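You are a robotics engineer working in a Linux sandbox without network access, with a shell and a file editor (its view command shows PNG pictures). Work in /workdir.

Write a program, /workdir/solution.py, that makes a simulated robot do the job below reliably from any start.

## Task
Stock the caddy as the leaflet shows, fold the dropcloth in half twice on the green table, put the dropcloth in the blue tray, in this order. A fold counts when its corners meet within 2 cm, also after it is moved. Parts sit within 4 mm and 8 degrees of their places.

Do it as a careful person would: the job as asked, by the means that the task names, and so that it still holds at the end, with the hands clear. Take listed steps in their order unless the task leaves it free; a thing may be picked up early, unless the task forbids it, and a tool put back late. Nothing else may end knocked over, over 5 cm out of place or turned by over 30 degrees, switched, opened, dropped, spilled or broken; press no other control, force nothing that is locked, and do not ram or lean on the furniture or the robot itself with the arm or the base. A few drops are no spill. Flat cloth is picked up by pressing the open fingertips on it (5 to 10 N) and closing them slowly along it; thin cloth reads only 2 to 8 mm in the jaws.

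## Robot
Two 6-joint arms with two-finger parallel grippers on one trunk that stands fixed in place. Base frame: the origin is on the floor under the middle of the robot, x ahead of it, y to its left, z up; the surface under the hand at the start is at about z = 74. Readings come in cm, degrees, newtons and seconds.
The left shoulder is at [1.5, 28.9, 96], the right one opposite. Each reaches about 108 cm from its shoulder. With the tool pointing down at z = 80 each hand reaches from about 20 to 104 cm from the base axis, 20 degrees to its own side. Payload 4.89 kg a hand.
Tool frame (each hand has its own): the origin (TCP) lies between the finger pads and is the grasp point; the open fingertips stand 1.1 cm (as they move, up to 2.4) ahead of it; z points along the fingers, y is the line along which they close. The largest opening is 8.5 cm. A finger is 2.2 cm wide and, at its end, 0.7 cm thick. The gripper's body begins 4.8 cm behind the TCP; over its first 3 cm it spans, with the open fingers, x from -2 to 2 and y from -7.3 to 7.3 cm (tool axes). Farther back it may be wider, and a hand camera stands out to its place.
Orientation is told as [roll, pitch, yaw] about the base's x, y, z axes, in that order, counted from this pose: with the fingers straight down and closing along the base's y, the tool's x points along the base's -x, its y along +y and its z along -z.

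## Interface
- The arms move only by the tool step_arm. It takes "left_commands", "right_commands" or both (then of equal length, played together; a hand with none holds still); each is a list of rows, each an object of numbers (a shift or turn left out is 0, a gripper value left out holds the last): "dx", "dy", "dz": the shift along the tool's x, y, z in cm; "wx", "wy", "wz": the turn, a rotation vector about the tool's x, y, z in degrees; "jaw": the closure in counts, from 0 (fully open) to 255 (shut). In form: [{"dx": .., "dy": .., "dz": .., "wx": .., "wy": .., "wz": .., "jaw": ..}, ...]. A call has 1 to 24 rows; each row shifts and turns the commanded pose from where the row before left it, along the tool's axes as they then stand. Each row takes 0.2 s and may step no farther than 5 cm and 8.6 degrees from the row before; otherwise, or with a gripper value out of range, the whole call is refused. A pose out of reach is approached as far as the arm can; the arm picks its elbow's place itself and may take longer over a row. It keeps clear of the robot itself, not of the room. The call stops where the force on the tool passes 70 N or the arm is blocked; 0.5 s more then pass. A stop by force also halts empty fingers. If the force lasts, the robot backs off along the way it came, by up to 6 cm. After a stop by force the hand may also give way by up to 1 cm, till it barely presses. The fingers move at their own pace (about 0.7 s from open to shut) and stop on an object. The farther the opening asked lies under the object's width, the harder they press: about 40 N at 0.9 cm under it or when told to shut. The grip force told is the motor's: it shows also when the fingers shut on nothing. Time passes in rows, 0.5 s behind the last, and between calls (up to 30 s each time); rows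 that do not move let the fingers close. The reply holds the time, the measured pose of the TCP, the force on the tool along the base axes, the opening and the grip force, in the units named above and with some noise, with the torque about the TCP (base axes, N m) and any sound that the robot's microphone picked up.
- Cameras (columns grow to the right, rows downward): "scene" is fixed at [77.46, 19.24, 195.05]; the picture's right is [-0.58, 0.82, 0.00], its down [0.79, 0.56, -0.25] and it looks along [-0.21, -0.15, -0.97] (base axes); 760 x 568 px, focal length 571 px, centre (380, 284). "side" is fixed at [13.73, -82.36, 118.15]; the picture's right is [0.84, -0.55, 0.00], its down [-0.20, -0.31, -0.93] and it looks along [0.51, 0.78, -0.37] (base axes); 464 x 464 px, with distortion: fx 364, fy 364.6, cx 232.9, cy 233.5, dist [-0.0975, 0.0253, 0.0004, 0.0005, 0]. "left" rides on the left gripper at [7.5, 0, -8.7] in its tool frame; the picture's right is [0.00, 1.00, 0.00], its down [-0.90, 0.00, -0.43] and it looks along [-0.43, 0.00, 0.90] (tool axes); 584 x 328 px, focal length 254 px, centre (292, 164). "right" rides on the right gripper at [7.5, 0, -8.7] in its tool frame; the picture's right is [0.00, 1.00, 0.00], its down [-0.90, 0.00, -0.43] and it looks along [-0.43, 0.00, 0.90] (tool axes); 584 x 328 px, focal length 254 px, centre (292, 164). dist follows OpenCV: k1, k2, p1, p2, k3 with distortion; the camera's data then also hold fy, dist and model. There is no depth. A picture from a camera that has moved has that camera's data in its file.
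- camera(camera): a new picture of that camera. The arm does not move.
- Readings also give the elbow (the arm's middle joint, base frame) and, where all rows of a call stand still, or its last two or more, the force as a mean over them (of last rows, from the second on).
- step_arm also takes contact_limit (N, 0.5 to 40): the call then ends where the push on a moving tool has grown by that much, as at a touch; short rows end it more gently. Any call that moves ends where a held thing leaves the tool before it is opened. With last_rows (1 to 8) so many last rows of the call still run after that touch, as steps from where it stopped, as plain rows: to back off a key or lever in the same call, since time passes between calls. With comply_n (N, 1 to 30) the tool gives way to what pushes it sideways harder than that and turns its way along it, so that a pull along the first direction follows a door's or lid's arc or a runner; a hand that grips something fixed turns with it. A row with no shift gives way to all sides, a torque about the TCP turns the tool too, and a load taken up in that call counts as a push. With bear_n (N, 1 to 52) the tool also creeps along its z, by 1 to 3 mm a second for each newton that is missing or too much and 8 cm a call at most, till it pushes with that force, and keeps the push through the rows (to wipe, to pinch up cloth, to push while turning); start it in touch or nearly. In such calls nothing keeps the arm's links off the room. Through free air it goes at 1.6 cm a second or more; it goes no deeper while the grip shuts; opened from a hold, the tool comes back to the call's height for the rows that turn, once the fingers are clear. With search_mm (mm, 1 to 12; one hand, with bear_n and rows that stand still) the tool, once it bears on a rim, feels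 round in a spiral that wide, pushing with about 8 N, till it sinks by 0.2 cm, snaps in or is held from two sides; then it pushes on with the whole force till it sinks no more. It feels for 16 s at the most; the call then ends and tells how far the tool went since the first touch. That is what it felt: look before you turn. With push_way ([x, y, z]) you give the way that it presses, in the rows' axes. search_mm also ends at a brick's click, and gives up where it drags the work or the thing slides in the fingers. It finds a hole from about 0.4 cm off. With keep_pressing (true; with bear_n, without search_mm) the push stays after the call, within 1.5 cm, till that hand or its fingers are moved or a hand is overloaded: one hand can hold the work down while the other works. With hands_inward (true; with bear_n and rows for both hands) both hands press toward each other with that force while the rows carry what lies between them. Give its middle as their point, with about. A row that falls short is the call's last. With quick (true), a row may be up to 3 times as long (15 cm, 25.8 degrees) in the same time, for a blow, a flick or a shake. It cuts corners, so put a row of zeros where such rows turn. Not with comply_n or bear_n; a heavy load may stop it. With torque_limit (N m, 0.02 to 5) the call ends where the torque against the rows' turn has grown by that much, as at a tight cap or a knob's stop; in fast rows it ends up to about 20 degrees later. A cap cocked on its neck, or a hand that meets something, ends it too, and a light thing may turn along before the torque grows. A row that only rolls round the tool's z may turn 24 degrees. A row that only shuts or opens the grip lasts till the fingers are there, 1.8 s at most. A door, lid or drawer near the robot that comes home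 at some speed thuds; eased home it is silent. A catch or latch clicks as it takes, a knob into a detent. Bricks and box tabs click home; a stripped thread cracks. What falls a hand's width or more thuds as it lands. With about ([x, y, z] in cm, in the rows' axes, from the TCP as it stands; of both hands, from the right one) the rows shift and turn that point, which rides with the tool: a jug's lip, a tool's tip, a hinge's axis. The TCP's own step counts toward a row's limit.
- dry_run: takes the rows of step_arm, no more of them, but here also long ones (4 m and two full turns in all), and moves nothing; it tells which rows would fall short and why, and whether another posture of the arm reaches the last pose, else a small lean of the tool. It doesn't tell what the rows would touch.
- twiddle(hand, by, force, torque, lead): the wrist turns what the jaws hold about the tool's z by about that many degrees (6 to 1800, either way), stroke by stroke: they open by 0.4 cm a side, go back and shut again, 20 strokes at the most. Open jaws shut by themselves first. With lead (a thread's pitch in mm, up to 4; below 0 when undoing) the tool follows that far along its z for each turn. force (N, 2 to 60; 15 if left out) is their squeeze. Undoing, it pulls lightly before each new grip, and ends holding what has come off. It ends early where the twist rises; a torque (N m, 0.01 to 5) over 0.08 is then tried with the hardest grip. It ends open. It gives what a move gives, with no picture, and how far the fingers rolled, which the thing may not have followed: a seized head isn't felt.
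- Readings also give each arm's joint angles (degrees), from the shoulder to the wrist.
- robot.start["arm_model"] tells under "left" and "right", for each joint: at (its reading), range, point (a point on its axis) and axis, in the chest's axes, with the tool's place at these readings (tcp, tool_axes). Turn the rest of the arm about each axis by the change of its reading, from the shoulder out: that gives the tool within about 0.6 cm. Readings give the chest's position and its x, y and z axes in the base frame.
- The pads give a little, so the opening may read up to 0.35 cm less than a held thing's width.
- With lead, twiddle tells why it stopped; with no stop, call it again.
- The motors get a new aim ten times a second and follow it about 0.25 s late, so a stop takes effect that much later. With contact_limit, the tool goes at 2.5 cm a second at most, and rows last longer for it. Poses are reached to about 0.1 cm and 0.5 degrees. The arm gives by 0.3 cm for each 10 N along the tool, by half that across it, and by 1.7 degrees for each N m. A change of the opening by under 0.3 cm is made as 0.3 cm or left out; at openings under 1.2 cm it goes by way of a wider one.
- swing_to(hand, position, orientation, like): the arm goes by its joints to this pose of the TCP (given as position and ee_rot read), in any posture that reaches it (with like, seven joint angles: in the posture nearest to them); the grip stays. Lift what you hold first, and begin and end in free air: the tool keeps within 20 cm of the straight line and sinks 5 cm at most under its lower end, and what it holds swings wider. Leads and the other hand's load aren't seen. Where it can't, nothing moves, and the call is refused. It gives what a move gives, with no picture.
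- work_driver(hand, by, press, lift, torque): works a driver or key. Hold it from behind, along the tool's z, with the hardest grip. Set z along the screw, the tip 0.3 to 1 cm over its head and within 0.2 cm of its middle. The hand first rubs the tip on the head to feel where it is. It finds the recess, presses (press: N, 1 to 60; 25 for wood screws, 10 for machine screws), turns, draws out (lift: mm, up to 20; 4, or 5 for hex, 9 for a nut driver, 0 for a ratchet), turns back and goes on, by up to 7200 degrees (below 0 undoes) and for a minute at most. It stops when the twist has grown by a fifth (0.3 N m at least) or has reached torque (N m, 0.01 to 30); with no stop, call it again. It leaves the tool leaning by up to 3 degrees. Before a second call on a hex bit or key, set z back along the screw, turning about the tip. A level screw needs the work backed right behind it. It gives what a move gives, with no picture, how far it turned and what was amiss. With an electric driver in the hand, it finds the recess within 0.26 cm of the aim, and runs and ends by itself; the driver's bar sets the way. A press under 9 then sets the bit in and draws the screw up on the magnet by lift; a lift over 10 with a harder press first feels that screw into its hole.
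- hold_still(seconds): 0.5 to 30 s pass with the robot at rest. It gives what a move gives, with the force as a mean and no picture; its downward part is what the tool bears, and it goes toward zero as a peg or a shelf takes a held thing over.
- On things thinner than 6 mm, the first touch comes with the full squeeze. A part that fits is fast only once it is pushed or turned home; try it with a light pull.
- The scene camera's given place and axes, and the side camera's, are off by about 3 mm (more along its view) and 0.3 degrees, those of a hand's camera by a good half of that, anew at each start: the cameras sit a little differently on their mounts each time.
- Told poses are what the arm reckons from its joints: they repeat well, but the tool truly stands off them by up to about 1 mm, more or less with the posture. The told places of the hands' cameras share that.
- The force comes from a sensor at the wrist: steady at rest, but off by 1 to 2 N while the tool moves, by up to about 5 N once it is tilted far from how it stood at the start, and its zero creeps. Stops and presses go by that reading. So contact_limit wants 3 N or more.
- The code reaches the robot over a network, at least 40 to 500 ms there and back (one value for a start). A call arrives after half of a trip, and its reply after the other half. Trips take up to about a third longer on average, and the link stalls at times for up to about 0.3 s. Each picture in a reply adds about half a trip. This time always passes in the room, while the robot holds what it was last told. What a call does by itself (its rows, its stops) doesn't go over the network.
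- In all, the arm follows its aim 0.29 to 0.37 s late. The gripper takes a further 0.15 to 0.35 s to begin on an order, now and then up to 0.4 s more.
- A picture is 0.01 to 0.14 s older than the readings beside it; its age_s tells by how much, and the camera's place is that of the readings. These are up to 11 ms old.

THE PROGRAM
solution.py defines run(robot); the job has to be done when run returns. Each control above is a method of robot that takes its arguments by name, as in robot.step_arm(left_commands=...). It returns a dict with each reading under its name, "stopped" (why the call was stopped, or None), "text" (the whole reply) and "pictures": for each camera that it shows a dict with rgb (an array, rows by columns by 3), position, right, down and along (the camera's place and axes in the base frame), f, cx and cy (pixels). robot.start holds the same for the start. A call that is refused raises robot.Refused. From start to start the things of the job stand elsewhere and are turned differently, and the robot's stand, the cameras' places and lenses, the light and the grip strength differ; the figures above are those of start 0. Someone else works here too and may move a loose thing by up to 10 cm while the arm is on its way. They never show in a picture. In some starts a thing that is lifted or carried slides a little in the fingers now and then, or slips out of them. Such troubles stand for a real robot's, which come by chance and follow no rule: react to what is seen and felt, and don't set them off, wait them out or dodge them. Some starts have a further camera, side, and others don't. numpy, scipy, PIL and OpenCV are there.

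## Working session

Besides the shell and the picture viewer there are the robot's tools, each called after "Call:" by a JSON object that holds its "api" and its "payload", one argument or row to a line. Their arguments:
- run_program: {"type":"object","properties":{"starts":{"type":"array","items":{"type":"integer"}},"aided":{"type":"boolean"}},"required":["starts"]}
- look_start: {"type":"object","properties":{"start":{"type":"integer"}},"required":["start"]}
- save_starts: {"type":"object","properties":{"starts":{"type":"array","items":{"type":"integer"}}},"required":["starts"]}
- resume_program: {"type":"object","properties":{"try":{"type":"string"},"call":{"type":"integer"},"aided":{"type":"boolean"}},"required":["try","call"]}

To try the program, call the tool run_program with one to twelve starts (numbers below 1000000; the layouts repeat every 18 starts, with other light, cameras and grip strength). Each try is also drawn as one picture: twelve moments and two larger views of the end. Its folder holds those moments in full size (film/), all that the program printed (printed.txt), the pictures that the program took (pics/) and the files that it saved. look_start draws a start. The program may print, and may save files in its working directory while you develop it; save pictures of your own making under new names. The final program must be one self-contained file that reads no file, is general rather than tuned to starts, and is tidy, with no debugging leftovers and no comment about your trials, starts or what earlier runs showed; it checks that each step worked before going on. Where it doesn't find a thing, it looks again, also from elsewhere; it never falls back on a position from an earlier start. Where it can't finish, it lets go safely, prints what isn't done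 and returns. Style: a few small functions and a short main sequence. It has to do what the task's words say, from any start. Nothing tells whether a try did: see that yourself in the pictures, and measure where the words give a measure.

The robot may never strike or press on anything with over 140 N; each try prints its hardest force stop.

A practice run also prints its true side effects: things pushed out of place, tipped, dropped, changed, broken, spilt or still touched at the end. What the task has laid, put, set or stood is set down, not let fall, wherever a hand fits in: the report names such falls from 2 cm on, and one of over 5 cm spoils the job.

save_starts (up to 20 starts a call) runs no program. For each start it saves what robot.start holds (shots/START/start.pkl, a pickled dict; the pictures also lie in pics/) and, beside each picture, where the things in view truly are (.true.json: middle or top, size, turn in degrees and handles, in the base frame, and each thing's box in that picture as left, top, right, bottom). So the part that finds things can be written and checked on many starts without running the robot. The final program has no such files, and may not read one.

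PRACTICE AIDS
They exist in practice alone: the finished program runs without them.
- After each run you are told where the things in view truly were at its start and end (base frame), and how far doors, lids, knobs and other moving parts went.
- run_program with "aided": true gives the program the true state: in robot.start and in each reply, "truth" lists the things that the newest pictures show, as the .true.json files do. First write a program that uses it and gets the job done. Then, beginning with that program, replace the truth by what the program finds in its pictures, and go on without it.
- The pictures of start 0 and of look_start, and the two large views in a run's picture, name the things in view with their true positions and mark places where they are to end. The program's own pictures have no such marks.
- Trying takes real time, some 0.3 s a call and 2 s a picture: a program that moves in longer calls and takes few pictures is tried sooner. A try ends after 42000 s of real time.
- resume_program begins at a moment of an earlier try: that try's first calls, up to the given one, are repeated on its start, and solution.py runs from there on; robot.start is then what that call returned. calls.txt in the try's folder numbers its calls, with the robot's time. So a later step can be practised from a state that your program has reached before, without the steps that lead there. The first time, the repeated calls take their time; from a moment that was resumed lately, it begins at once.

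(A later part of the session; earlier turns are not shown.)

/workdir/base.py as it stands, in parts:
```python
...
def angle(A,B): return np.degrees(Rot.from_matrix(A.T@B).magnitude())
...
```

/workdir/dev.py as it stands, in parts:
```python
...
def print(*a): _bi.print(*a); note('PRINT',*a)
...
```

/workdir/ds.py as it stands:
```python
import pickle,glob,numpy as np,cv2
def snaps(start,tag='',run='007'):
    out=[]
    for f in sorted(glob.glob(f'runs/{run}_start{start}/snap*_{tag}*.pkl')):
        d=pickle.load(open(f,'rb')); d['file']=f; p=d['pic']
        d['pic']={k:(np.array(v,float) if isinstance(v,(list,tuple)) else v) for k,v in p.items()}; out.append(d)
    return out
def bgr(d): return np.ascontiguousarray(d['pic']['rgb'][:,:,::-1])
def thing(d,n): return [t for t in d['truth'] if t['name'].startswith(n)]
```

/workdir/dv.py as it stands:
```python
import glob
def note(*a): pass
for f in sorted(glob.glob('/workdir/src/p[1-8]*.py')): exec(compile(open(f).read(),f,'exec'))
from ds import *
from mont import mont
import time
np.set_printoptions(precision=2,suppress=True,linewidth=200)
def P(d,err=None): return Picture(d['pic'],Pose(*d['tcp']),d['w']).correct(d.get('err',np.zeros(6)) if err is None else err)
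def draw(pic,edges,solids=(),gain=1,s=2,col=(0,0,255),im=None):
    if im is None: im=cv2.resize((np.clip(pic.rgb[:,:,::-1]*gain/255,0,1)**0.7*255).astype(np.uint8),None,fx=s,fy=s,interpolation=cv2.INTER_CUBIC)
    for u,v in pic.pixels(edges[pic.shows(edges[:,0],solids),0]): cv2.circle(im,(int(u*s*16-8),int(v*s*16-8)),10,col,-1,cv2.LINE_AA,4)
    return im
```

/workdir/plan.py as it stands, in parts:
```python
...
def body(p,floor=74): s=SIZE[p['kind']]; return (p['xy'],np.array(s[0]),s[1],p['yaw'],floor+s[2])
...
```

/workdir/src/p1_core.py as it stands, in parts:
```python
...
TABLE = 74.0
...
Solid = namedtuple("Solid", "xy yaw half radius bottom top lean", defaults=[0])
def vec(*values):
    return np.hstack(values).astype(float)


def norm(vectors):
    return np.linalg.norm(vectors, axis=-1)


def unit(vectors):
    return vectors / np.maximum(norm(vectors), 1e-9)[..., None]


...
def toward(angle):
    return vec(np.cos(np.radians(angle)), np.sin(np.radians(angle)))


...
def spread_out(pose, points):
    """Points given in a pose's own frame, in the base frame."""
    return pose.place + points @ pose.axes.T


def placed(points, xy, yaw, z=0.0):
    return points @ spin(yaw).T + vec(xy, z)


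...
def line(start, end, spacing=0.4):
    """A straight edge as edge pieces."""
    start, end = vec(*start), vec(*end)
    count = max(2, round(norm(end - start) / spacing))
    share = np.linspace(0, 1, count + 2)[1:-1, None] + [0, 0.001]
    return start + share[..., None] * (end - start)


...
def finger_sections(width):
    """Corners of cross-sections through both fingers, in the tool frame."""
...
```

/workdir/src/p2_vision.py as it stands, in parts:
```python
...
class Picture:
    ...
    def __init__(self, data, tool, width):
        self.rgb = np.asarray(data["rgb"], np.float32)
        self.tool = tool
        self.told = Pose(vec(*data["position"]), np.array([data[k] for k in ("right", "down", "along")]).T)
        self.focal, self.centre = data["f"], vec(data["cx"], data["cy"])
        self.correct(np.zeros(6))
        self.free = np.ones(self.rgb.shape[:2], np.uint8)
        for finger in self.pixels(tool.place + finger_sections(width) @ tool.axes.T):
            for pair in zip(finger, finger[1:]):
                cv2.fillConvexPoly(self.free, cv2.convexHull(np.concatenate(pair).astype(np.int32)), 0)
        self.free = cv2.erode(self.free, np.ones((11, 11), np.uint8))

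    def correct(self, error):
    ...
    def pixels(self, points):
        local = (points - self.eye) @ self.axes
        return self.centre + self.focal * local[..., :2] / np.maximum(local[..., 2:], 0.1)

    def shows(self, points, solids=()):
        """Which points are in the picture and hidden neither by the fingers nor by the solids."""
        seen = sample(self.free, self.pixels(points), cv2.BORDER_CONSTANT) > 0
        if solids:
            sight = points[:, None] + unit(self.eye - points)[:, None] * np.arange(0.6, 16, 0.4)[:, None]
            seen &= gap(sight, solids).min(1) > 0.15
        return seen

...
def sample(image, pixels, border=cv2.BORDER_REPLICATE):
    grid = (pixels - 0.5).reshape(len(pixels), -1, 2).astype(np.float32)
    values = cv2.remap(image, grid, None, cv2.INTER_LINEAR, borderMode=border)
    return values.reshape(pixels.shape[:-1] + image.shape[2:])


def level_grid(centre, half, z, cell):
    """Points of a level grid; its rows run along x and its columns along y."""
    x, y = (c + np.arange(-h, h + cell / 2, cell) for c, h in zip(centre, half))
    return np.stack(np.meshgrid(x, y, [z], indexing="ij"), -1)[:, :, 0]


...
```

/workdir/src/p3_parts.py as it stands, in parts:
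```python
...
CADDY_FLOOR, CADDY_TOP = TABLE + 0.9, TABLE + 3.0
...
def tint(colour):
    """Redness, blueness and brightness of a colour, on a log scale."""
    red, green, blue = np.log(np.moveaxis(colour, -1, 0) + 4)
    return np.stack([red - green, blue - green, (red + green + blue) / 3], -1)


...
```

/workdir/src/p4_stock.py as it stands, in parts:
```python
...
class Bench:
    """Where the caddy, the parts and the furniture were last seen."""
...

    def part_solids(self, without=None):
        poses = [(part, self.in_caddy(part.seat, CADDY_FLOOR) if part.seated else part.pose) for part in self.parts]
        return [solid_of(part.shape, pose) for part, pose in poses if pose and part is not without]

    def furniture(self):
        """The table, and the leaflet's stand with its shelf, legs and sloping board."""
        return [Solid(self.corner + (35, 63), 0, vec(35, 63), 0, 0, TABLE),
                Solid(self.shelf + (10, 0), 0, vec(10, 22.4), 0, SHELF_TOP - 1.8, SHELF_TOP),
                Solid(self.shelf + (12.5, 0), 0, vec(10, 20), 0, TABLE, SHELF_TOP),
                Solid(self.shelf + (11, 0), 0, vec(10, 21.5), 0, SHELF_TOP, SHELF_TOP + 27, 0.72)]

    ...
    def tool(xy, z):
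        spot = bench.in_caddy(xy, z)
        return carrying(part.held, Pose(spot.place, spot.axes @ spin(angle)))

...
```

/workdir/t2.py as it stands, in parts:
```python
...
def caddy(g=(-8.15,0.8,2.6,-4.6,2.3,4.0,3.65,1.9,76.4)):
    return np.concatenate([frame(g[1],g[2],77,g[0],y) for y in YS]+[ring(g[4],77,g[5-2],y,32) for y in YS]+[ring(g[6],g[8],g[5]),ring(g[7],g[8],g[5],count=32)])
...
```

Call:
{"api": "resume_program", "payload": {
  "try": "009_start25",
  "call": 303,
  "aided": true
}}

```text
start 25: the program ran to its end; ended at 390 s after 81 calls; force stops 0; side effects: none; picture: runs/011_start25/film.png
truly, at the start (base frame, cm): sage sample pot middle [53.9, -34.7, 76.9], turned -87.0 degrees; brick sample pot middle [47.2, -5.5, 76.9], turned 149.0 degrees; slate sample pot middle [69.9, -31.8, 76.9], turned 130.0 degrees; trim sample pot middle [60.9, -41.5, 76.9], turned -78.0 degrees; mini roller sleeve middle [62.0, -32.3, 79.0], turned -13.0 degrees; mini roller sleeve middle [56.8, -49.6, 79.0], turned 111.0 degrees; painter tape roll middle [70.4, -16.1, 75.8], turned 178.0 degrees; wall filler bottle middle [54.9, -23.3, 79.0], turned 124.0 degrees; sanding block middle [69.8, -45.7, 77.3], turned -129.0 degrees; dropcloth middle [48.6, 9.1, 76.5], its own corners [[45.1, 13.0, 74.1], [47.5, -2.9, 77.7], [48.6, 14.0, 80.9], [53.8, 24.7, 74.1]], 16% lying open; green table top [60.5, 10.0, 74.0], turned -90.0 degrees; blue tray top [48.4, 49.4, 74.4], turned -73.0 degrees; leaflet middle [84.4, -30.8, 97.3], turned -90.0 degrees; paint caddy middle [39.0, -33.0, 77.0], turned -90.0 degrees; blue tray middle [48.4, 49.4, 76.0], turned -73.0 degrees
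truly, at the end (base frame, cm): sage sample pot middle [34.5, -23.5, 77.8], turned -87.0 degrees; brick sample pot middle [34.4, -29.9, 77.8], turned -174.0 degrees; slate sample pot middle [34.5, -36.2, 77.8], turned 170.0 degrees; trim sample pot middle [34.4, -42.6, 77.8], turned -38.0 degrees; mini roller sleeve middle [45.8, -23.3, 79.9], turned -15.0 degrees; mini roller sleeve middle [40.1, -23.3, 79.9], turned 110.0 degrees; painter tape roll middle [42.9, -33.1, 76.7], turned 172.0 degrees; wall filler bottle middle [42.9, -33.1, 79.9], turned 120.0 degrees; sanding block middle [42.9, -43.1, 78.2], turned -90.0 degrees; dropcloth middle [46.3, 24.4, 75.7], its own corners [[39.1, 27.7, 75.7], [41.8, 5.7, 74.3], [34.0, 27.6, 74.1], [67.4, 26.6, 74.1]], 34% lying open; green table top [60.5, 10.0, 74.0], turned -90.0 degrees; blue tray top [48.4, 49.4, 74.4], turned -73.0 degrees; blue tray middle [48.4, 49.4, 76.0], turned -73.0 degrees; paint caddy middle [39.0, -33.0, 77.0], turned -90.0 degrees; leaflet middle [84.4, -30.8, 97.3], turned -90.0 degrees
```

```bash
cd /workdir; ls -la --time-style=full-iso runs/ | tail -4
```

```text
drwxr-xr-x  4 agent agent 4096 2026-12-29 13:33:51.531320348 +0000 009_start25
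drwxr-xr-x  4 agent agent 4096 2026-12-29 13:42:07.067298094 +0000 009_start34
drwxr-xr-x  4 agent agent 4096 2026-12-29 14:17:45.587202055 +0000 010_start18
drwxr-xr-x  4 agent agent 4096 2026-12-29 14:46:30.463124593 +0000 011_start25
```

```bash
cd /workdir; grep -vE "snap|> (park|run|up) " runs/010_start18/log.txt | cut -c1-190; echo;  grep -vE "snap|> (park|run|up) " runs/011_start25/log.txt | cut -c1-190
```

```text
CLOTH start ((59.60 22.50 74.10) (62.10 4.30 76.00) (65.20 19.80 81.40) (68.70 32.10 74.10)) 0.18 82.60 sides [18.47 16.7  14.73 13.23] {}
  unreachable ((r ([ 62.47  17.   108.56])))
  unreachable ((r ([ 64.53  17.   109.82])))
  > pinch l 12 [68.26, 30.15, 88.28] [0.0, 0.1, -13.3] F [-0.7, 0.3, 0.3] w 4.07 0.1 t 277.4 762 
  > pinch l 7 [68.23, 30.17, 76.74] [0.1, 0.0, -13.3] F [-0.2, 0.0, 0.1] w 4.07 0.1 t 279.6 772 
  > pinch l 15 [68.28, 30.19, 76.7] [0.1, -0.4, -13.5] F [0.2, -0.2, 8.0] w 0.41 4.2 t 288.7 843 
  > hang_and_trail l 19 [54.03, -3.1, 133.1] [-27.4, -36.5, 9.6] F [1.3, 0.1, -1.6] w 0.41 3.4 t 293.2 886 
CLOTH hang ((62.80 -3.10 100.30) (63.90 -5.10 79.80) (48.10 -10.10 96.10) (55.80 -3.90 131.20)) 0.13 132.30 sides [20.63 23.24 36.47 31.69] {}
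  > hang_and_trail l 14 [53.65, 30.97, 98.96] [1.1, -30.3, -0.6] F [0.0, -1.0, -0.2] w 0.41 3.7 t 296.8 919 
CLOTH kite ((61.20 15.40 74.30) (66.10 2.10 74.40) (50.70 19.90 74.10) (55.10 31.20 96.80)) 0.22 98.10 sides [14.17 23.54 25.74 28.16] {}
  > pinch r 5 [66.02, 4.0, 86.08] [-0.4, 0.2, -0.2] F [0.0, 0.0, -0.1] w 4.05 0.0 t 302.6 980 
  > pinch r 6 [66.1, 4.07, 76.76] [0.1, 0.2, -0.2] F [-0.6, 0.1, 0.1] w 4.05 0.1 t 304.6 1002 
  > pinch r 15 [66.18, 4.09, 76.56] [-0.1, 0.1, 0.1] F [0.9, -0.9, 8.3] w 0.0 13.6 t 314.9 1108 
holder is from its corner 2.58
  > stretch l 2 [41.65, 33.04, 106.93] [-0.1, -0.4, -0.2] F [0.5, 0.1, -0.6] w 0.41 3.1 t 320.4 1168 
  > stretch r 2 [41.5, -9.0, 106.89] [0.0, -0.1, 0.1] F [0.4, 0.4, 0.2] w 0.0 14.1 t 320.4 1168 
  > stretch l 16 [41.66, 40.04, 106.88] [-0.1, -0.2, -0.2] F [-0.7, -0.3, -0.1] w 0.41 3.7 t 324.4 1210 
  > stretch r 16 [41.44, -16.03, 106.83] [0.0, 0.0, 0.1] F [-0.2, 0.0, -0.5] w 0.0 13.6 t 324.4 1210 
SEP 56.07
CLOTH diag ((47.60 31.70 76.70) (58.50 14.90 74.30) (42.30 32.70 74.10) (41.90 40.20 104.20)) 0.23 106.60 sides [20.17 24.07 31.02 29.34] {}
  > release r 1 [68.39, -15.62, 78.4] [0.0, 0.0, 0.1] F [-0.4, 0.1, 0.2] w 4.0 0.0 t 330.5 1276 
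CLOTH triangle ((48.90 30.30 75.90) (58.50 14.90 74.30) (41.90 32.60 74.10) (68.70 39.80 81.30)) 0.25 84.30 sides [18.22 24.27 28.67 22.62] {}
  unreachable ((r ([50.82 29.74 99.56] [50.82 29.74 86.29])))

CLOTH start ((45.10 13.00 74.10) (47.60 -3.10 77.60) (48.60 14.00 80.90) (53.80 24.70 74.10)) 0.16 82.30 sides [16.66 17.44 13.7  14.58] {}
  > pinch l 11 [53.37, 22.7, 88.34] [0.0, 0.1, -12.7] F [0.2, -0.1, 0.9] w 4.0 0.1 t 304.2 992 
  > pinch l 7 [53.43, 22.74, 76.79] [0.0, 0.0, -12.6] F [-0.2, 0.0, 0.9] w 4.0 0.0 t 306.4 999 
  > pinch l 15 [53.47, 22.74, 76.6] [-0.2, -0.2, -12.7] F [-0.7, -0.7, 11.0] w 0.28 34.9 t 312.1 1030 
  > hang_and_trail l 18 [48.51, -8.31, 132.95] [-31.2, -33.9, 9.7] F [0.3, 0.2, 1.4] w 0.28 35.0 t 316.6 1058 
CLOTH hang ((56.10 -7.10 99.90) (57.30 -7.30 78.30) (46.60 -16.50 94.10) (49.70 -9.30 131.00)) 0.13 132.30 sides [21.63 21.18 37.72 31.83] {}
  > hang_and_trail l 14 [48.52, 25.98, 98.9] [-2.6, -30.0, 0.7] F [0.5, -0.7, 1.1] w 0.28 34.6 t 320.2 1080 
CLOTH kite ((55.50 12.90 74.30) (60.20 -2.90 74.30) (48.20 6.60 74.10) (49.50 25.90 96.60)) 0.22 98.30 sides [16.48 15.31 29.67 26.5 ] {}
  > pinch r 5 [60.25, -0.9, 86.25] [0.0, 0.1, -0.1] F [0.2, 0.3, 0.1] w 4.03 0.1 t 324.0 1105 
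  > pinch r 6 [60.22, -0.91, 76.75] [0.0, 0.1, -0.1] F [-0.2, 0.7, 0.4] w 4.03 0.0 t 326.0 1118 
  > pinch r 15 [60.25, -0.86, 76.41] [0.1, -0.1, 0.0] F [1.1, -0.9, 7.9] w 0.0 28.8 t 330.9 1151 
holder is from its corner 2.50
  > stretch l 2 [36.54, 27.96, 106.9] [-0.2, 0.2, -0.2] F [-0.1, 0.0, 0.4] w 0.28 35.5 t 335.6 1184 
  > stretch r 2 [36.43, -13.93, 107.04] [0.2, 0.0, 0.0] F [0.0, 0.5, 0.2] w 0.0 28.3 t 335.6 1184 
  > stretch l 16 [36.55, 35.0, 106.86] [-0.2, 0.2, -0.2] F [-0.3, -0.5, -0.5] w 0.28 34.3 t 339.6 1210 
  > stretch r 16 [36.47, -21.01, 107.01] [0.2, 0.1, 0.0] F [0.1, 0.7, 0.1] w 0.0 28.3 t 339.6 1210 
SEP 56.01
CLOTH diag ((39.00 27.00 74.30) (52.20 7.10 74.30) (38.50 17.20 74.50) (36.30 35.10 104.40)) 0.24 106.90 sides [23.88 17.02 34.92 31.29] {}
  > release r 1 [63.44, -20.57, 78.48] [0.2, 0.1, 0.0] F [-0.2, 0.3, -0.1] w 4.0 0.0 t 345.0 1248 
CLOTH triangle ((43.00 26.50 75.80) (51.20 6.40 74.30) (38.60 18.90 74.10) (63.30 34.40 81.30)) 0.29 83.80 sides [21.76 17.75 30.04 22.47] {}
  > pinch r 14 [40.66, 18.73, 86.36] [0.0, 0.0, 83.3] F [-0.2, 0.3, 0.5] w 4.0 0.0 t 352.6 1299 
  > pinch r 6 [40.62, 18.66, 76.85] [0.0, 0.0, 83.3] F [-0.3, 0.4, 0.6] w 4.0 0.1 t 354.6 1313 
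  > pinch r 15 [40.75, 18.77, 76.56] [0.1, -0.5, 83.7] F [0.7, 0.9, 7.6] w 0.0 13.4 t 364.5 1386 
  > stretch l 5 [31.51, 18.97, 116.07] [-0.1, -0.2, -44.8] F [1.0, 0.3, 0.0] w 0.28 35.2 t 369.3 1423 
  > stretch r 5 [31.52, -8.86, 115.98] [-0.2, 0.3, 44.8] F [0.5, -0.2, -0.2] w 0.0 13.3 t 369.3 1423 
  > stretch l 17 [31.48, 26.43, 116.09] [-0.2, -0.3, -44.7] F [0.7, -0.4, -0.2] w 0.28 35.0 t 373.4 1446 
  > stretch r 17 [31.53, -16.24, 116.01] [-0.1, 0.4, 44.8] F [0.0, 0.7, -0.3] w 0.0 13.6 t 373.4 1446 
SEP 42.67
CLOTH edge ((30.60 27.40 81.90) (41.80 6.20 74.30) (29.10 26.30 74.10) (31.40 26.60 113.60)) 0.22 116.10 sides [25.15 23.78 39.57 31.72] {}
CLOTH held flat ((39.20 27.60 75.70) (41.80 5.70 74.30) (34.10 27.60 74.20) (66.50 26.10 75.10)) 0.33 79.30 sides [22.1  23.21 32.45 27.35] {}
  > release l 1 [66.53, 25.96, 77.61] [-0.2, -0.2, -44.7] F [-0.3, -0.1, 0.4] w 4.0 0.1 t 379.9 1492 
  > release r 1 [66.69, -15.95, 77.77] [-0.3, -0.1, 45.3] F [-0.3, 0.2, 0.3] w 4.0 0.0 t 379.9 1492 
CLOTH flat ((39.10 27.70 75.70) (41.80 5.70 74.30) (34.00 27.60 74.10) (67.40 26.60 74.10)) 0.34 79.30 sides [22.21 23.25 33.41 28.37] {}
```

View /workdir/runs/011_start25/film.png

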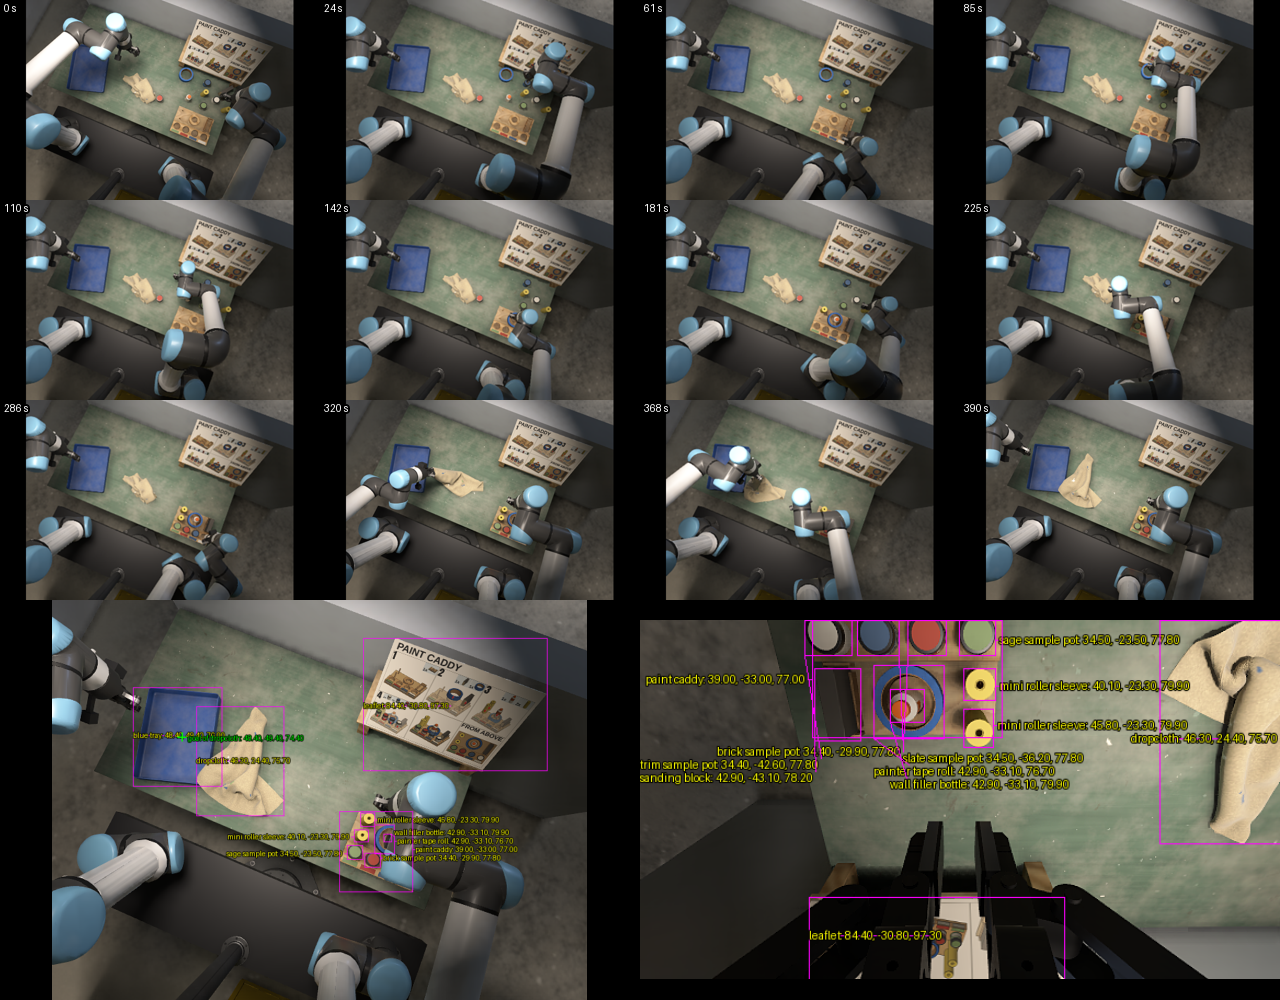

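```bash
cd /workdir; cat mont.py | head -20; ls runs/011_start25/*.pkl runs/010_start18/*.pkl | tr '\n' ' '; cat > t14.py <<'E'
exec(open('dv.py').read())
S=snaps(25,'',run='011')[:9]+snaps(18,'',run='010')[2:5]
ims=[bgr(d) for d in S]
cv2.imwrite('v/a.png',np.vstack([np.hstack(ims[i:i+3]) for i in range(0,12,3)]))
E
python3 t14.py
```

```text
import sys, cv2, numpy as np
def mont(files, cols, out, scale=1.0, labels=None):
    ims=[cv2.imread(f) if isinstance(f,str) else f for f in files]
    ims=[cv2.resize(i,None,fx=scale,fy=scale,interpolation=cv2.INTER_CUBIC if scale>1 else cv2.INTER_AREA) for i in ims]
    h=max(i.shape[0] for i in ims); w=max(i.shape[1] for i in ims)
    rows=(len(ims)+cols-1)//cols
    M=np.zeros((rows*h,cols*w,3),np.uint8)
    for k,i in enumerate(ims):
        r,c=divmod(k,cols); M[r*h:r*h+i.shape[0],c*w:c*w+i.shape[1]]=i
        if labels is not None: cv2.putText(M,str(labels[k]),(c*w+4,r*h+18),0,0.6,(0,255,255),2)
    cv2.imwrite(out,M)
runs/010_start18/snap001_run.pkl runs/010_start18/snap002_pinch.pkl runs/010_start18/snap003_run.pkl runs/010_start18/snap004_pinch.pkl runs/010_start18/snap005_run.pkl runs/010_start18/snap006_run.pkl runs/011_start25/snap001_run.pkl runs/011_start25/snap002_pinch.pkl runs/011_start25/snap003_run.pkl runs/011_start25/snap004_pinch.pkl runs/011_start25/snap005_run.pkl runs/011_start25/snap006_run.pkl runs/011_start25/snap007_pinch.pkl runs/011_start25/snap008_run.pkl runs/011_start25/snap009_run.pkl runs/011_start25/snap010_run.pkl runs/011_start25/snap011_run.pkl runs/011_start25/snap012_run.pkl 
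```

View /workdir/v/a.png

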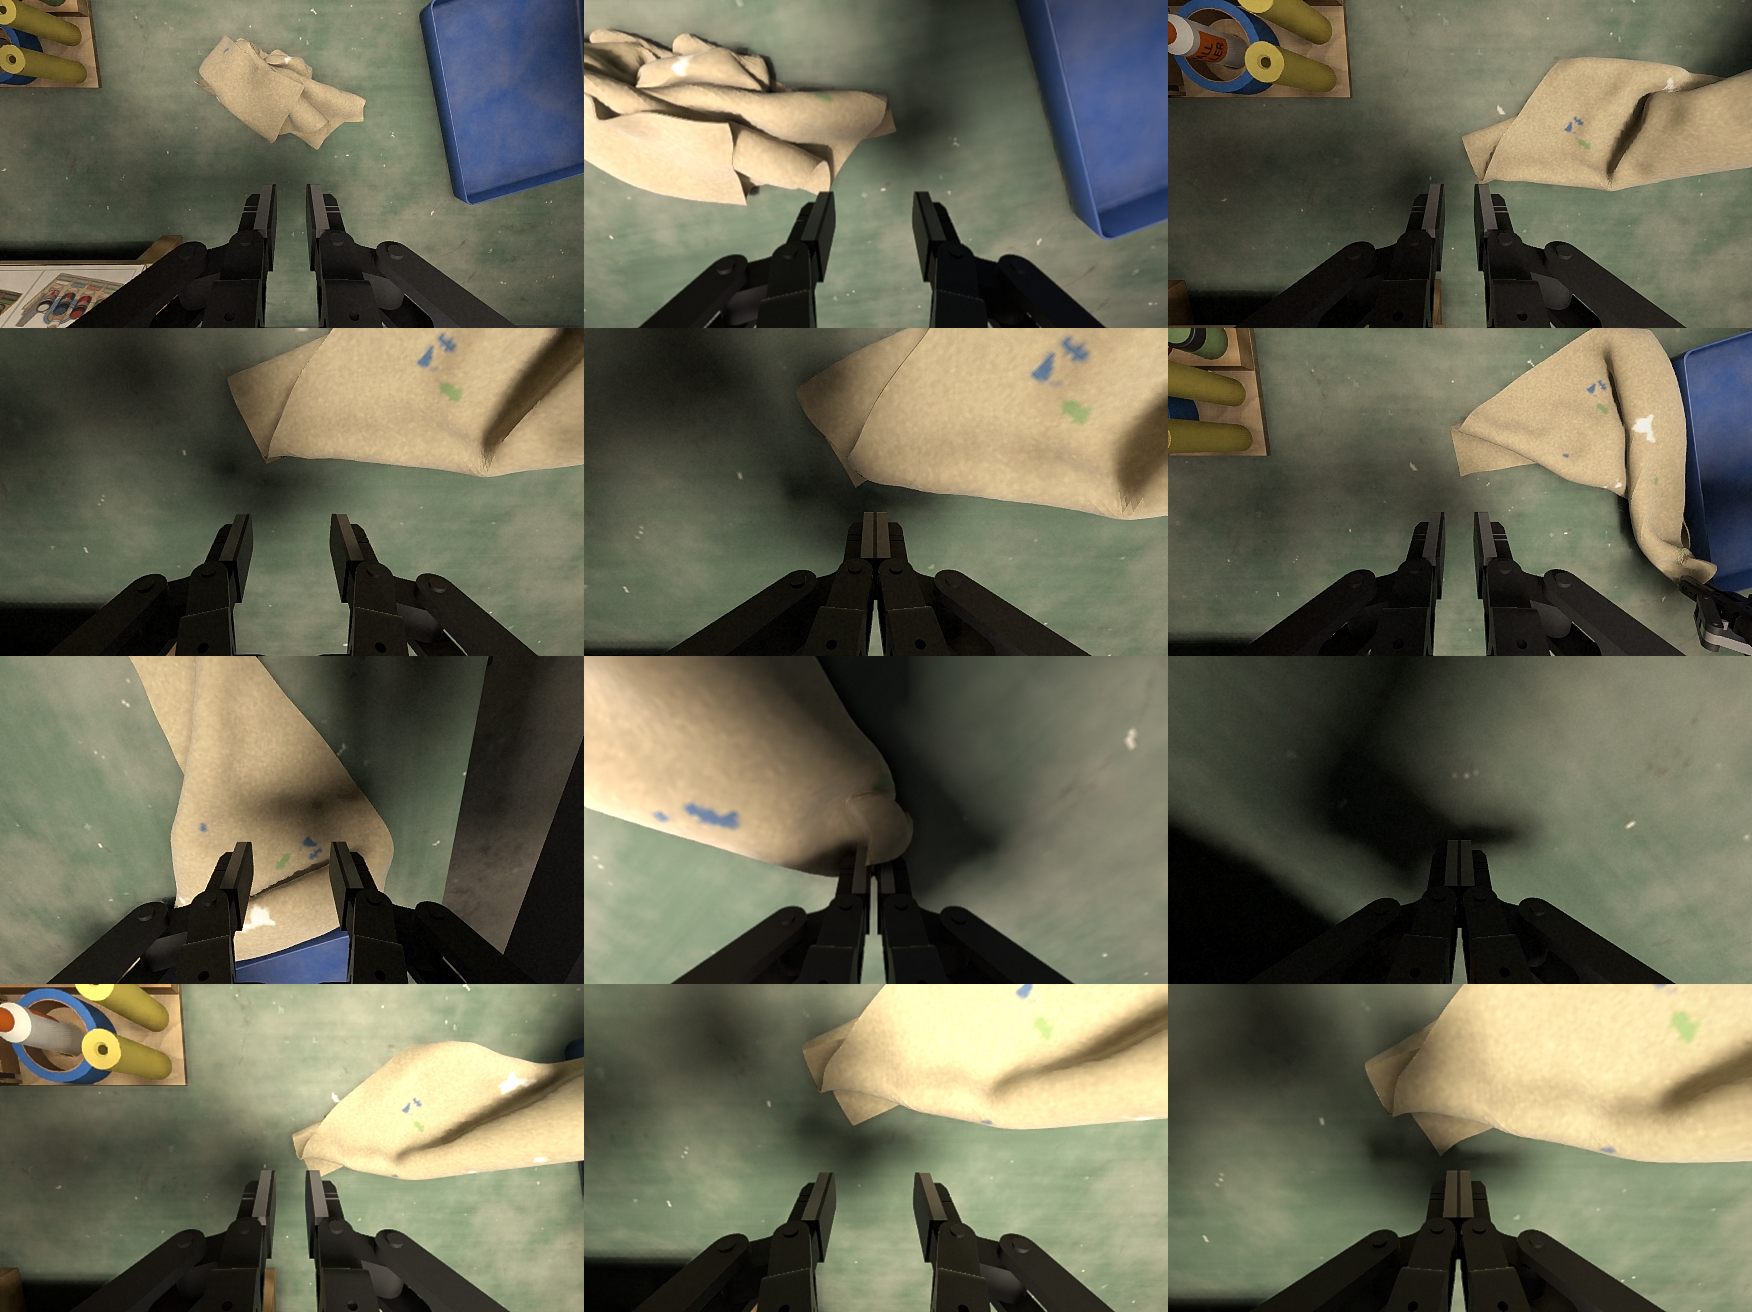

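```bash
cd /workdir; cat > t15.py <<'E'
exec(open('dv.py').read())
S=[snaps(s,'survey',run='007')[k] for s,k in ((19,1),(20,1),(21,1),(23,1),(26,1),(28,1))]+[snaps(25,'',run='011')[k] for k in (1,5,6)]+[snaps(18,'',run='010')[k] for k in (0,1,2)]
ims=[]
for d in S:
    rgb=cv2.GaussianBlur(d['pic']['rgb'].astype(np.float32),(0,0),1.0); t=tint(rgb)
    f=t[...,0]-0.5*t[...,1]
    a=cv2.applyColorMap(np.clip((f+0.2)/0.6*255,0,255).astype(np.uint8),cv2.COLORMAP_TURBO)
    ims.append(cv2.resize(np.hstack([bgr(d),a]),None,fx=0.6,fy=0.6,interpolation=cv2.INTER_AREA))
cv2.imwrite('v/a.png',np.vstack([np.hstack(ims[i:i+2]) for i in range(0,12,2)]))
E
python3 t15.py
```

```text
(no output)
```

View /workdir/v/a.png

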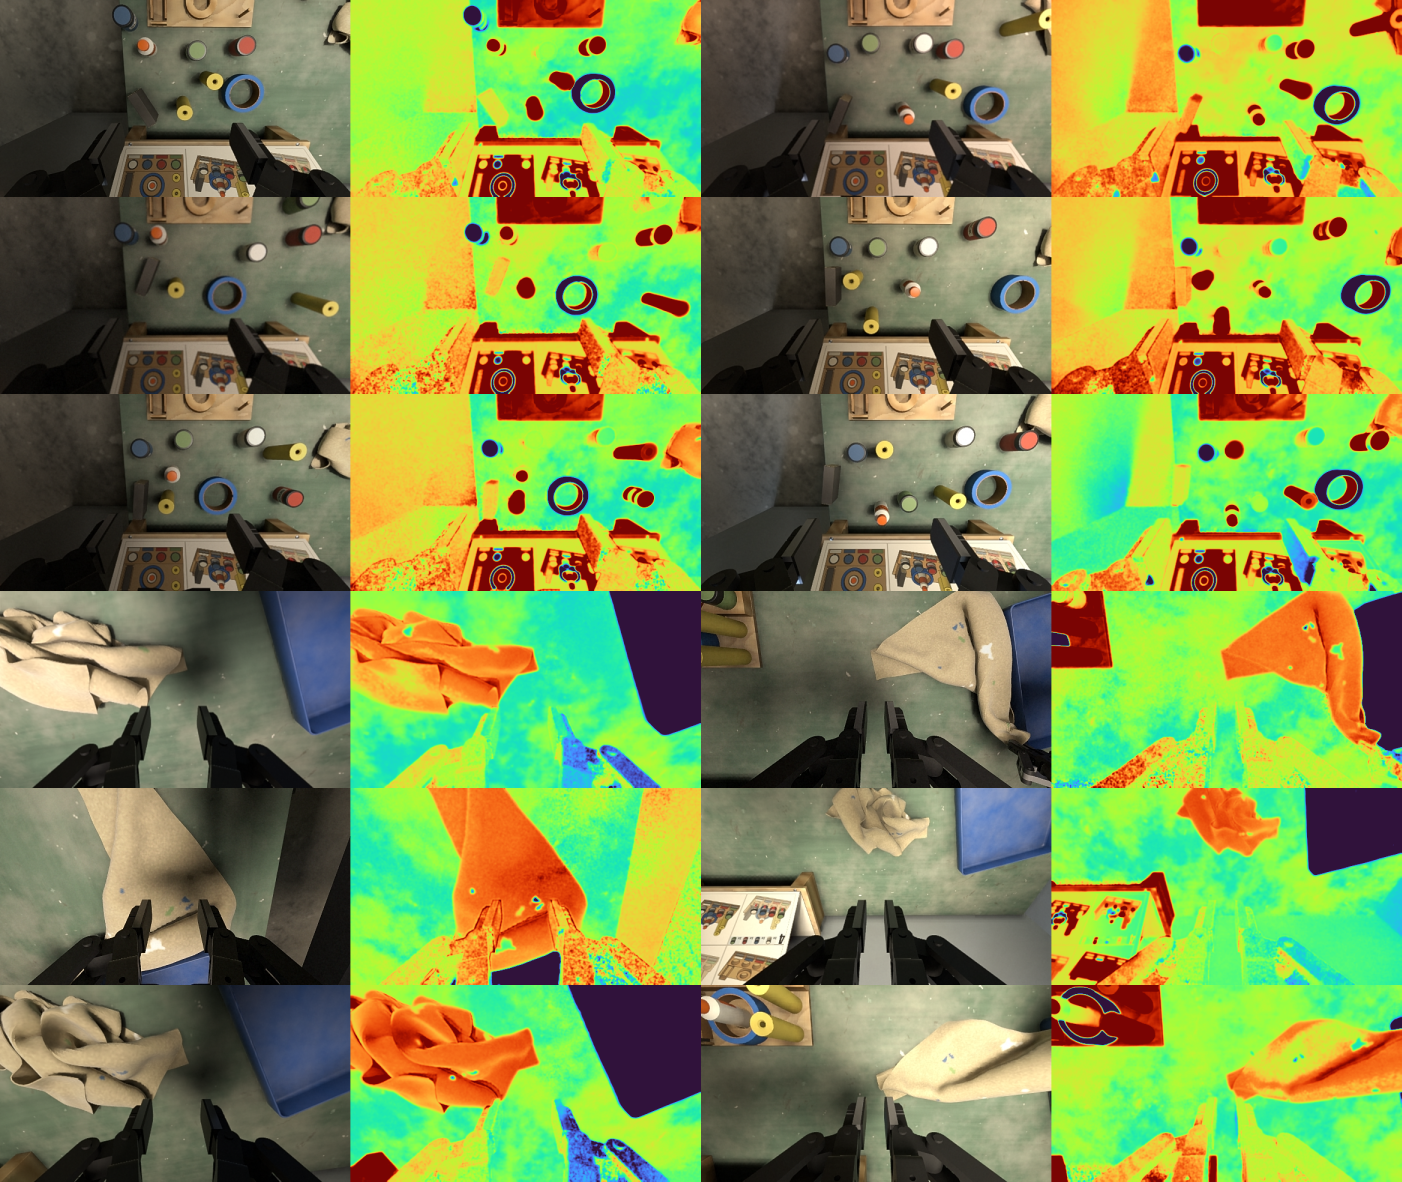

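```bash
cd /workdir; python3 - <<'E'
s=open('src/p2_vision.py').read()
s=s.replace('''        for finger in self.pixels(tool.place + finger_sections(width) @ tool.axes.T):
            for pair in zip(finger, finger[1:]):
                cv2.fillConvexPoly(self.free, cv2.convexHull(np.concatenate(pair).astype(np.int32)), 0)
        self.free = cv2.erode(self.free, np.ones((11, 11), np.uint8))
''','''        for finger in spread_out(tool, finger_sections(width)):
            for pair in zip(finger, finger[1:]):
                self.hide(np.concatenate(pair))
        self.free = cv2.erode(self.free, np.ones((11, 11), np.uint8))

    def hide(self, corners):
        """Mask out a convex body."""
        cv2.fillConvexPoly(self.free, cv2.convexHull(self.pixels(corners).clip(-2e4, 2e4).astype(np.int32)), 0)
''')
open('src/p2_vision.py','w').write(s)
E
cat > src/p5_sheet.py <<'E'


# ---------------------------------------------------------------- seeing the cloth and the tray

CELL = 0.2
Tip = namedtuple("Tip", "xy inward quality")
Sheet = namedtuple("Sheet", "outline area middle tips whole")


def corners_of(solid):
    half = solid.half + solid.radius
    return np.array([placed(vec(half * signs, z), solid.xy + ((z - solid.bottom) * solid.lean, 0), solid.yaw)
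                     for signs in product((-1, 1), repeat=2) for z in (solid.bottom, solid.top)])


def warmth(picture, points):
    """How orange the picture is at these points, and how red."""
    colours = sample(cv2.GaussianBlur(picture.rgb, (0, 0), 0.8), picture.pixels(points))
    return tint(colours)[..., :2] @ (1, -0.5), colours[..., 0]


def cloth_evidence(picture, grid):
    """Positive where the picture shows cloth, negative where it shows something else, NaN where it shows nothing."""
    warm, red = warmth(picture, grid)
    seen = picture.shows(grid) & (red > 22)
    plain = seen & (red < 245) & (warm > -0.25)
    if plain.sum() < 500:
        return np.full(warm.shape, np.nan)
    limit = np.percentile(warm[plain], 12) + 0.19
    if (plain & (warm > limit)).sum() > 200:
        limit = np.median(warm[plain & (warm > limit)]) - 0.09
    return np.where(seen, np.where(red < 245, warm - limit, 0.1), np.nan)


def largest_patch(mask, grid):
    """The outline of the largest patch of a mask on a level grid, in even steps of CELL; None if there is none."""
    disc = cv2.getStructuringElement(cv2.MORPH_ELLIPSE, (5, 5))
    mask = cv2.morphologyEx(mask.astype(np.uint8), cv2.MORPH_OPEN, np.ones((3, 3), np.uint8))
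    contours = cv2.findContours(cv2.morphologyEx(mask, cv2.MORPH_CLOSE, disc), cv2.RETR_EXTERNAL, cv2.CHAIN_APPROX_NONE)[0]
    contour = max(contours, key=cv2.contourArea, default=None)
    if contour is None or cv2.contourArea(contour) * CELL ** 2 < 25:
        return None
    points = grid[contour[:, 0, 1], contour[:, 0, 0], :2]
    points = sum(np.roll(points, k, 0) for k in (-1, 0, 1)) / 3
    along = np.cumsum(norm(points - np.roll(points, 1, 0)))
    steps = np.arange(0, along[-1], CELL)
    return np.stack([np.interp(steps, along, values, period=along[-1]) for values in points.T], -1)


def find_tips(outline):
    """The points where an outline comes to a tip; the quality tells how much each is like a true corner."""
    def legs(length):
        return [(np.roll(outline, side * round(length / CELL), 0) - outline) @ (1, 1j) for side in (-1, 1)]

    def angles(length):
        ahead, behind = legs(length)
        return np.degrees(np.angle(behind / ahead)) % 360

    blunt = angles(1.6) + angles(3.5)
    likeness = np.mean([np.exp(-((angles(length) - 93) / 22) ** 2) for length in (1.6, 3.5, 7, 12)], axis=0)
    halfway = np.degrees(np.angle(legs(5)[0])) + angles(5) / 2
    tips = []
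    for index in np.argsort(blunt)[:(blunt < 290).sum()]:
        if all(norm(outline[index] - tip.xy) > 4 for tip in tips):
            tips.append(Tip(outline[index], toward(halfway[index]), likeness[index]))
    return tips


def see_cloth(pictures, bench):
    """The cloth's outline on the table, or None."""
    grid = level_grid(bench.corner + (33.5, 66), (33, 38), TABLE + 0.2, CELL)
    for picture in pictures:
        for solid in bench.furniture()[1:] + [bench.stocked_caddy()]:
            picture.hide(corners_of(solid._replace(radius=0.7)))
    evidence = np.fmin.reduce([cloth_evidence(picture, grid) for picture in pictures])
    outline = largest_patch(evidence > 0, grid)
    if outline is None:
        return None
    shape = cv2.moments(outline.astype(np.float32))
    unseen = cv2.dilate(np.isnan(evidence).astype(np.uint8), np.ones((5, 5), np.uint8))
    hidden = unseen[tuple(np.round((outline - grid[0, 0, :2]) / CELL).astype(int).T)].sum() * CELL
    return Sheet(outline, shape["m00"], vec(shape["m10"], shape["m01"]) / shape["m00"], find_tips(outline), hidden < 4)


def see_tray(pictures, bench):
    """The outline of the blue tray's rim as far as it is seen, or None."""
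    grid = level_grid(bench.corner + (35, 100), (40, 35), TABLE + 4, CELL)
    blue = [np.where(picture.shows(grid), warmth(picture, grid)[0], np.nan) for picture in pictures]
    return largest_patch(np.fmax.reduce(blue) < -0.3, grid)


def fit_rectangle(outline):
    """The corners, anticlockwise, of the four straight edges that best follow an outline, and its worst misfit."""
    corners = cv2.boxPoints(cv2.minAreaRect(outline.astype(np.float32))).astype(float)
    for _ in range(2):
        sides = np.roll(corners, -1, 0) - corners
        offsets = (outline[:, None] - corners) @ (1, 1j) / (unit(sides) @ (1, 1j))
        nearest, lines = np.abs(offsets.imag).argmin(1), []
        for k in range(4):
            points = outline[nearest == k].astype(np.float32)
            if len(points) < 10:
                return corners, 99.0
            dx, dy, x, y = cv2.fitLine(points, cv2.DIST_HUBER, 0.3, 0.01, 0.01)[:, 0]
            lines.append((-dy, dx, dy * x - dx * y))
        crossings = np.cross(np.roll(lines, 1, 0), lines)
        corners = crossings[:, :2] / crossings[:, 2:]
    return corners, max(np.abs(offsets.imag).min(1).max(), 0.7 * norm(outline[:, None] - corners).min(0).max())
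E
python3 - <<'E'
s=open('/workdir/src/p4_stock.py').read()
s=s.replace('''    def part_solids(self, without=None):''','''    def stocked_caddy(self):
        return Solid(self.caddy[:2], self.caddy[2], vec(9.2, 13), 0, TABLE, CADDY_FLOOR + 10)

    def part_solids(self, without=None):''')
open('/workdir/src/p4_stock.py','w').write(s)
E
cat >> dv.py <<'E'
def bench_at(cx,cy): return Bench(vec(cx,cy,0),vec(cx-13.4,cy-19.9),vec(cx+35.8,cy+3),[])
def show_sheet(pics,bench,sheet=None,c=None,half=(30,36),cell=0.15,marks=()):
    grid=level_grid(bench.corner+(30,62),half,TABLE+0.2,cell)
    acc=np.zeros(grid.shape); n=np.zeros(grid.shape[:2])
    for p in pics:
        s=p.shows(grid); acc+=p.colours(grid)*s[...,None]; n+=s
    im=np.ascontiguousarray((acc/np.maximum(n,1)[...,None]).astype(np.uint8)[:,:,::-1])
    px=lambda xy:tuple(int(v) for v in ((xy[:2]-grid[0,0,:2])/cell)[::-1])
    if sheet:
        for q in sheet.outline[::3]: cv2.circle(im,px(q),0,(0,0,255))
        for t in sheet.tips: cv2.line(im,px(t.xy),px(t.xy+3*t.inward),(255,0,0),1); cv2.putText(im,'%d'%(t.quality*100),px(t.xy-2*t.inward),0,0.4,(0,255,255))
        cv2.putText(im,'%d %s'%(sheet.area,sheet.whole),(4,14),0,0.45,(255,255,255))
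    if c is not None:
        for k,q in enumerate(c): cv2.circle(im,px(vec(*q)),3,(255,0,255),1)
    for q in marks: cv2.circle(im,px(vec(*q)),6,(0,255,0),2)
    return im
E
cat > t16.py <<'E'
exec(open('dv.py').read())
ims=[]
for s,run,cxy,ks in ((25,'011',(39,-33),(0,1,2,5,6,11)),(18,'010',(44,-28),(0,1,2,3,5))):
    S=snaps(s,'',run=run); b=bench_at(*cxy)
    for k in ks:
        p=P(S[k]); t=time.time(); sh=see_cloth([p],b); t=time.time()-t
        c=thing(S[k],'dropcloth'); ims.append(show_sheet([p],b,sh,c[0]['own_corners'] if c else None))
print(t)
ims.append(ims[0]*0)
cv2.imwrite('v/a.png',np.vstack([np.hstack(ims[i:i+4]) for i in range(0,12,4)]))
E
python3 t16.py
```

```text
0.025048017501831055
```

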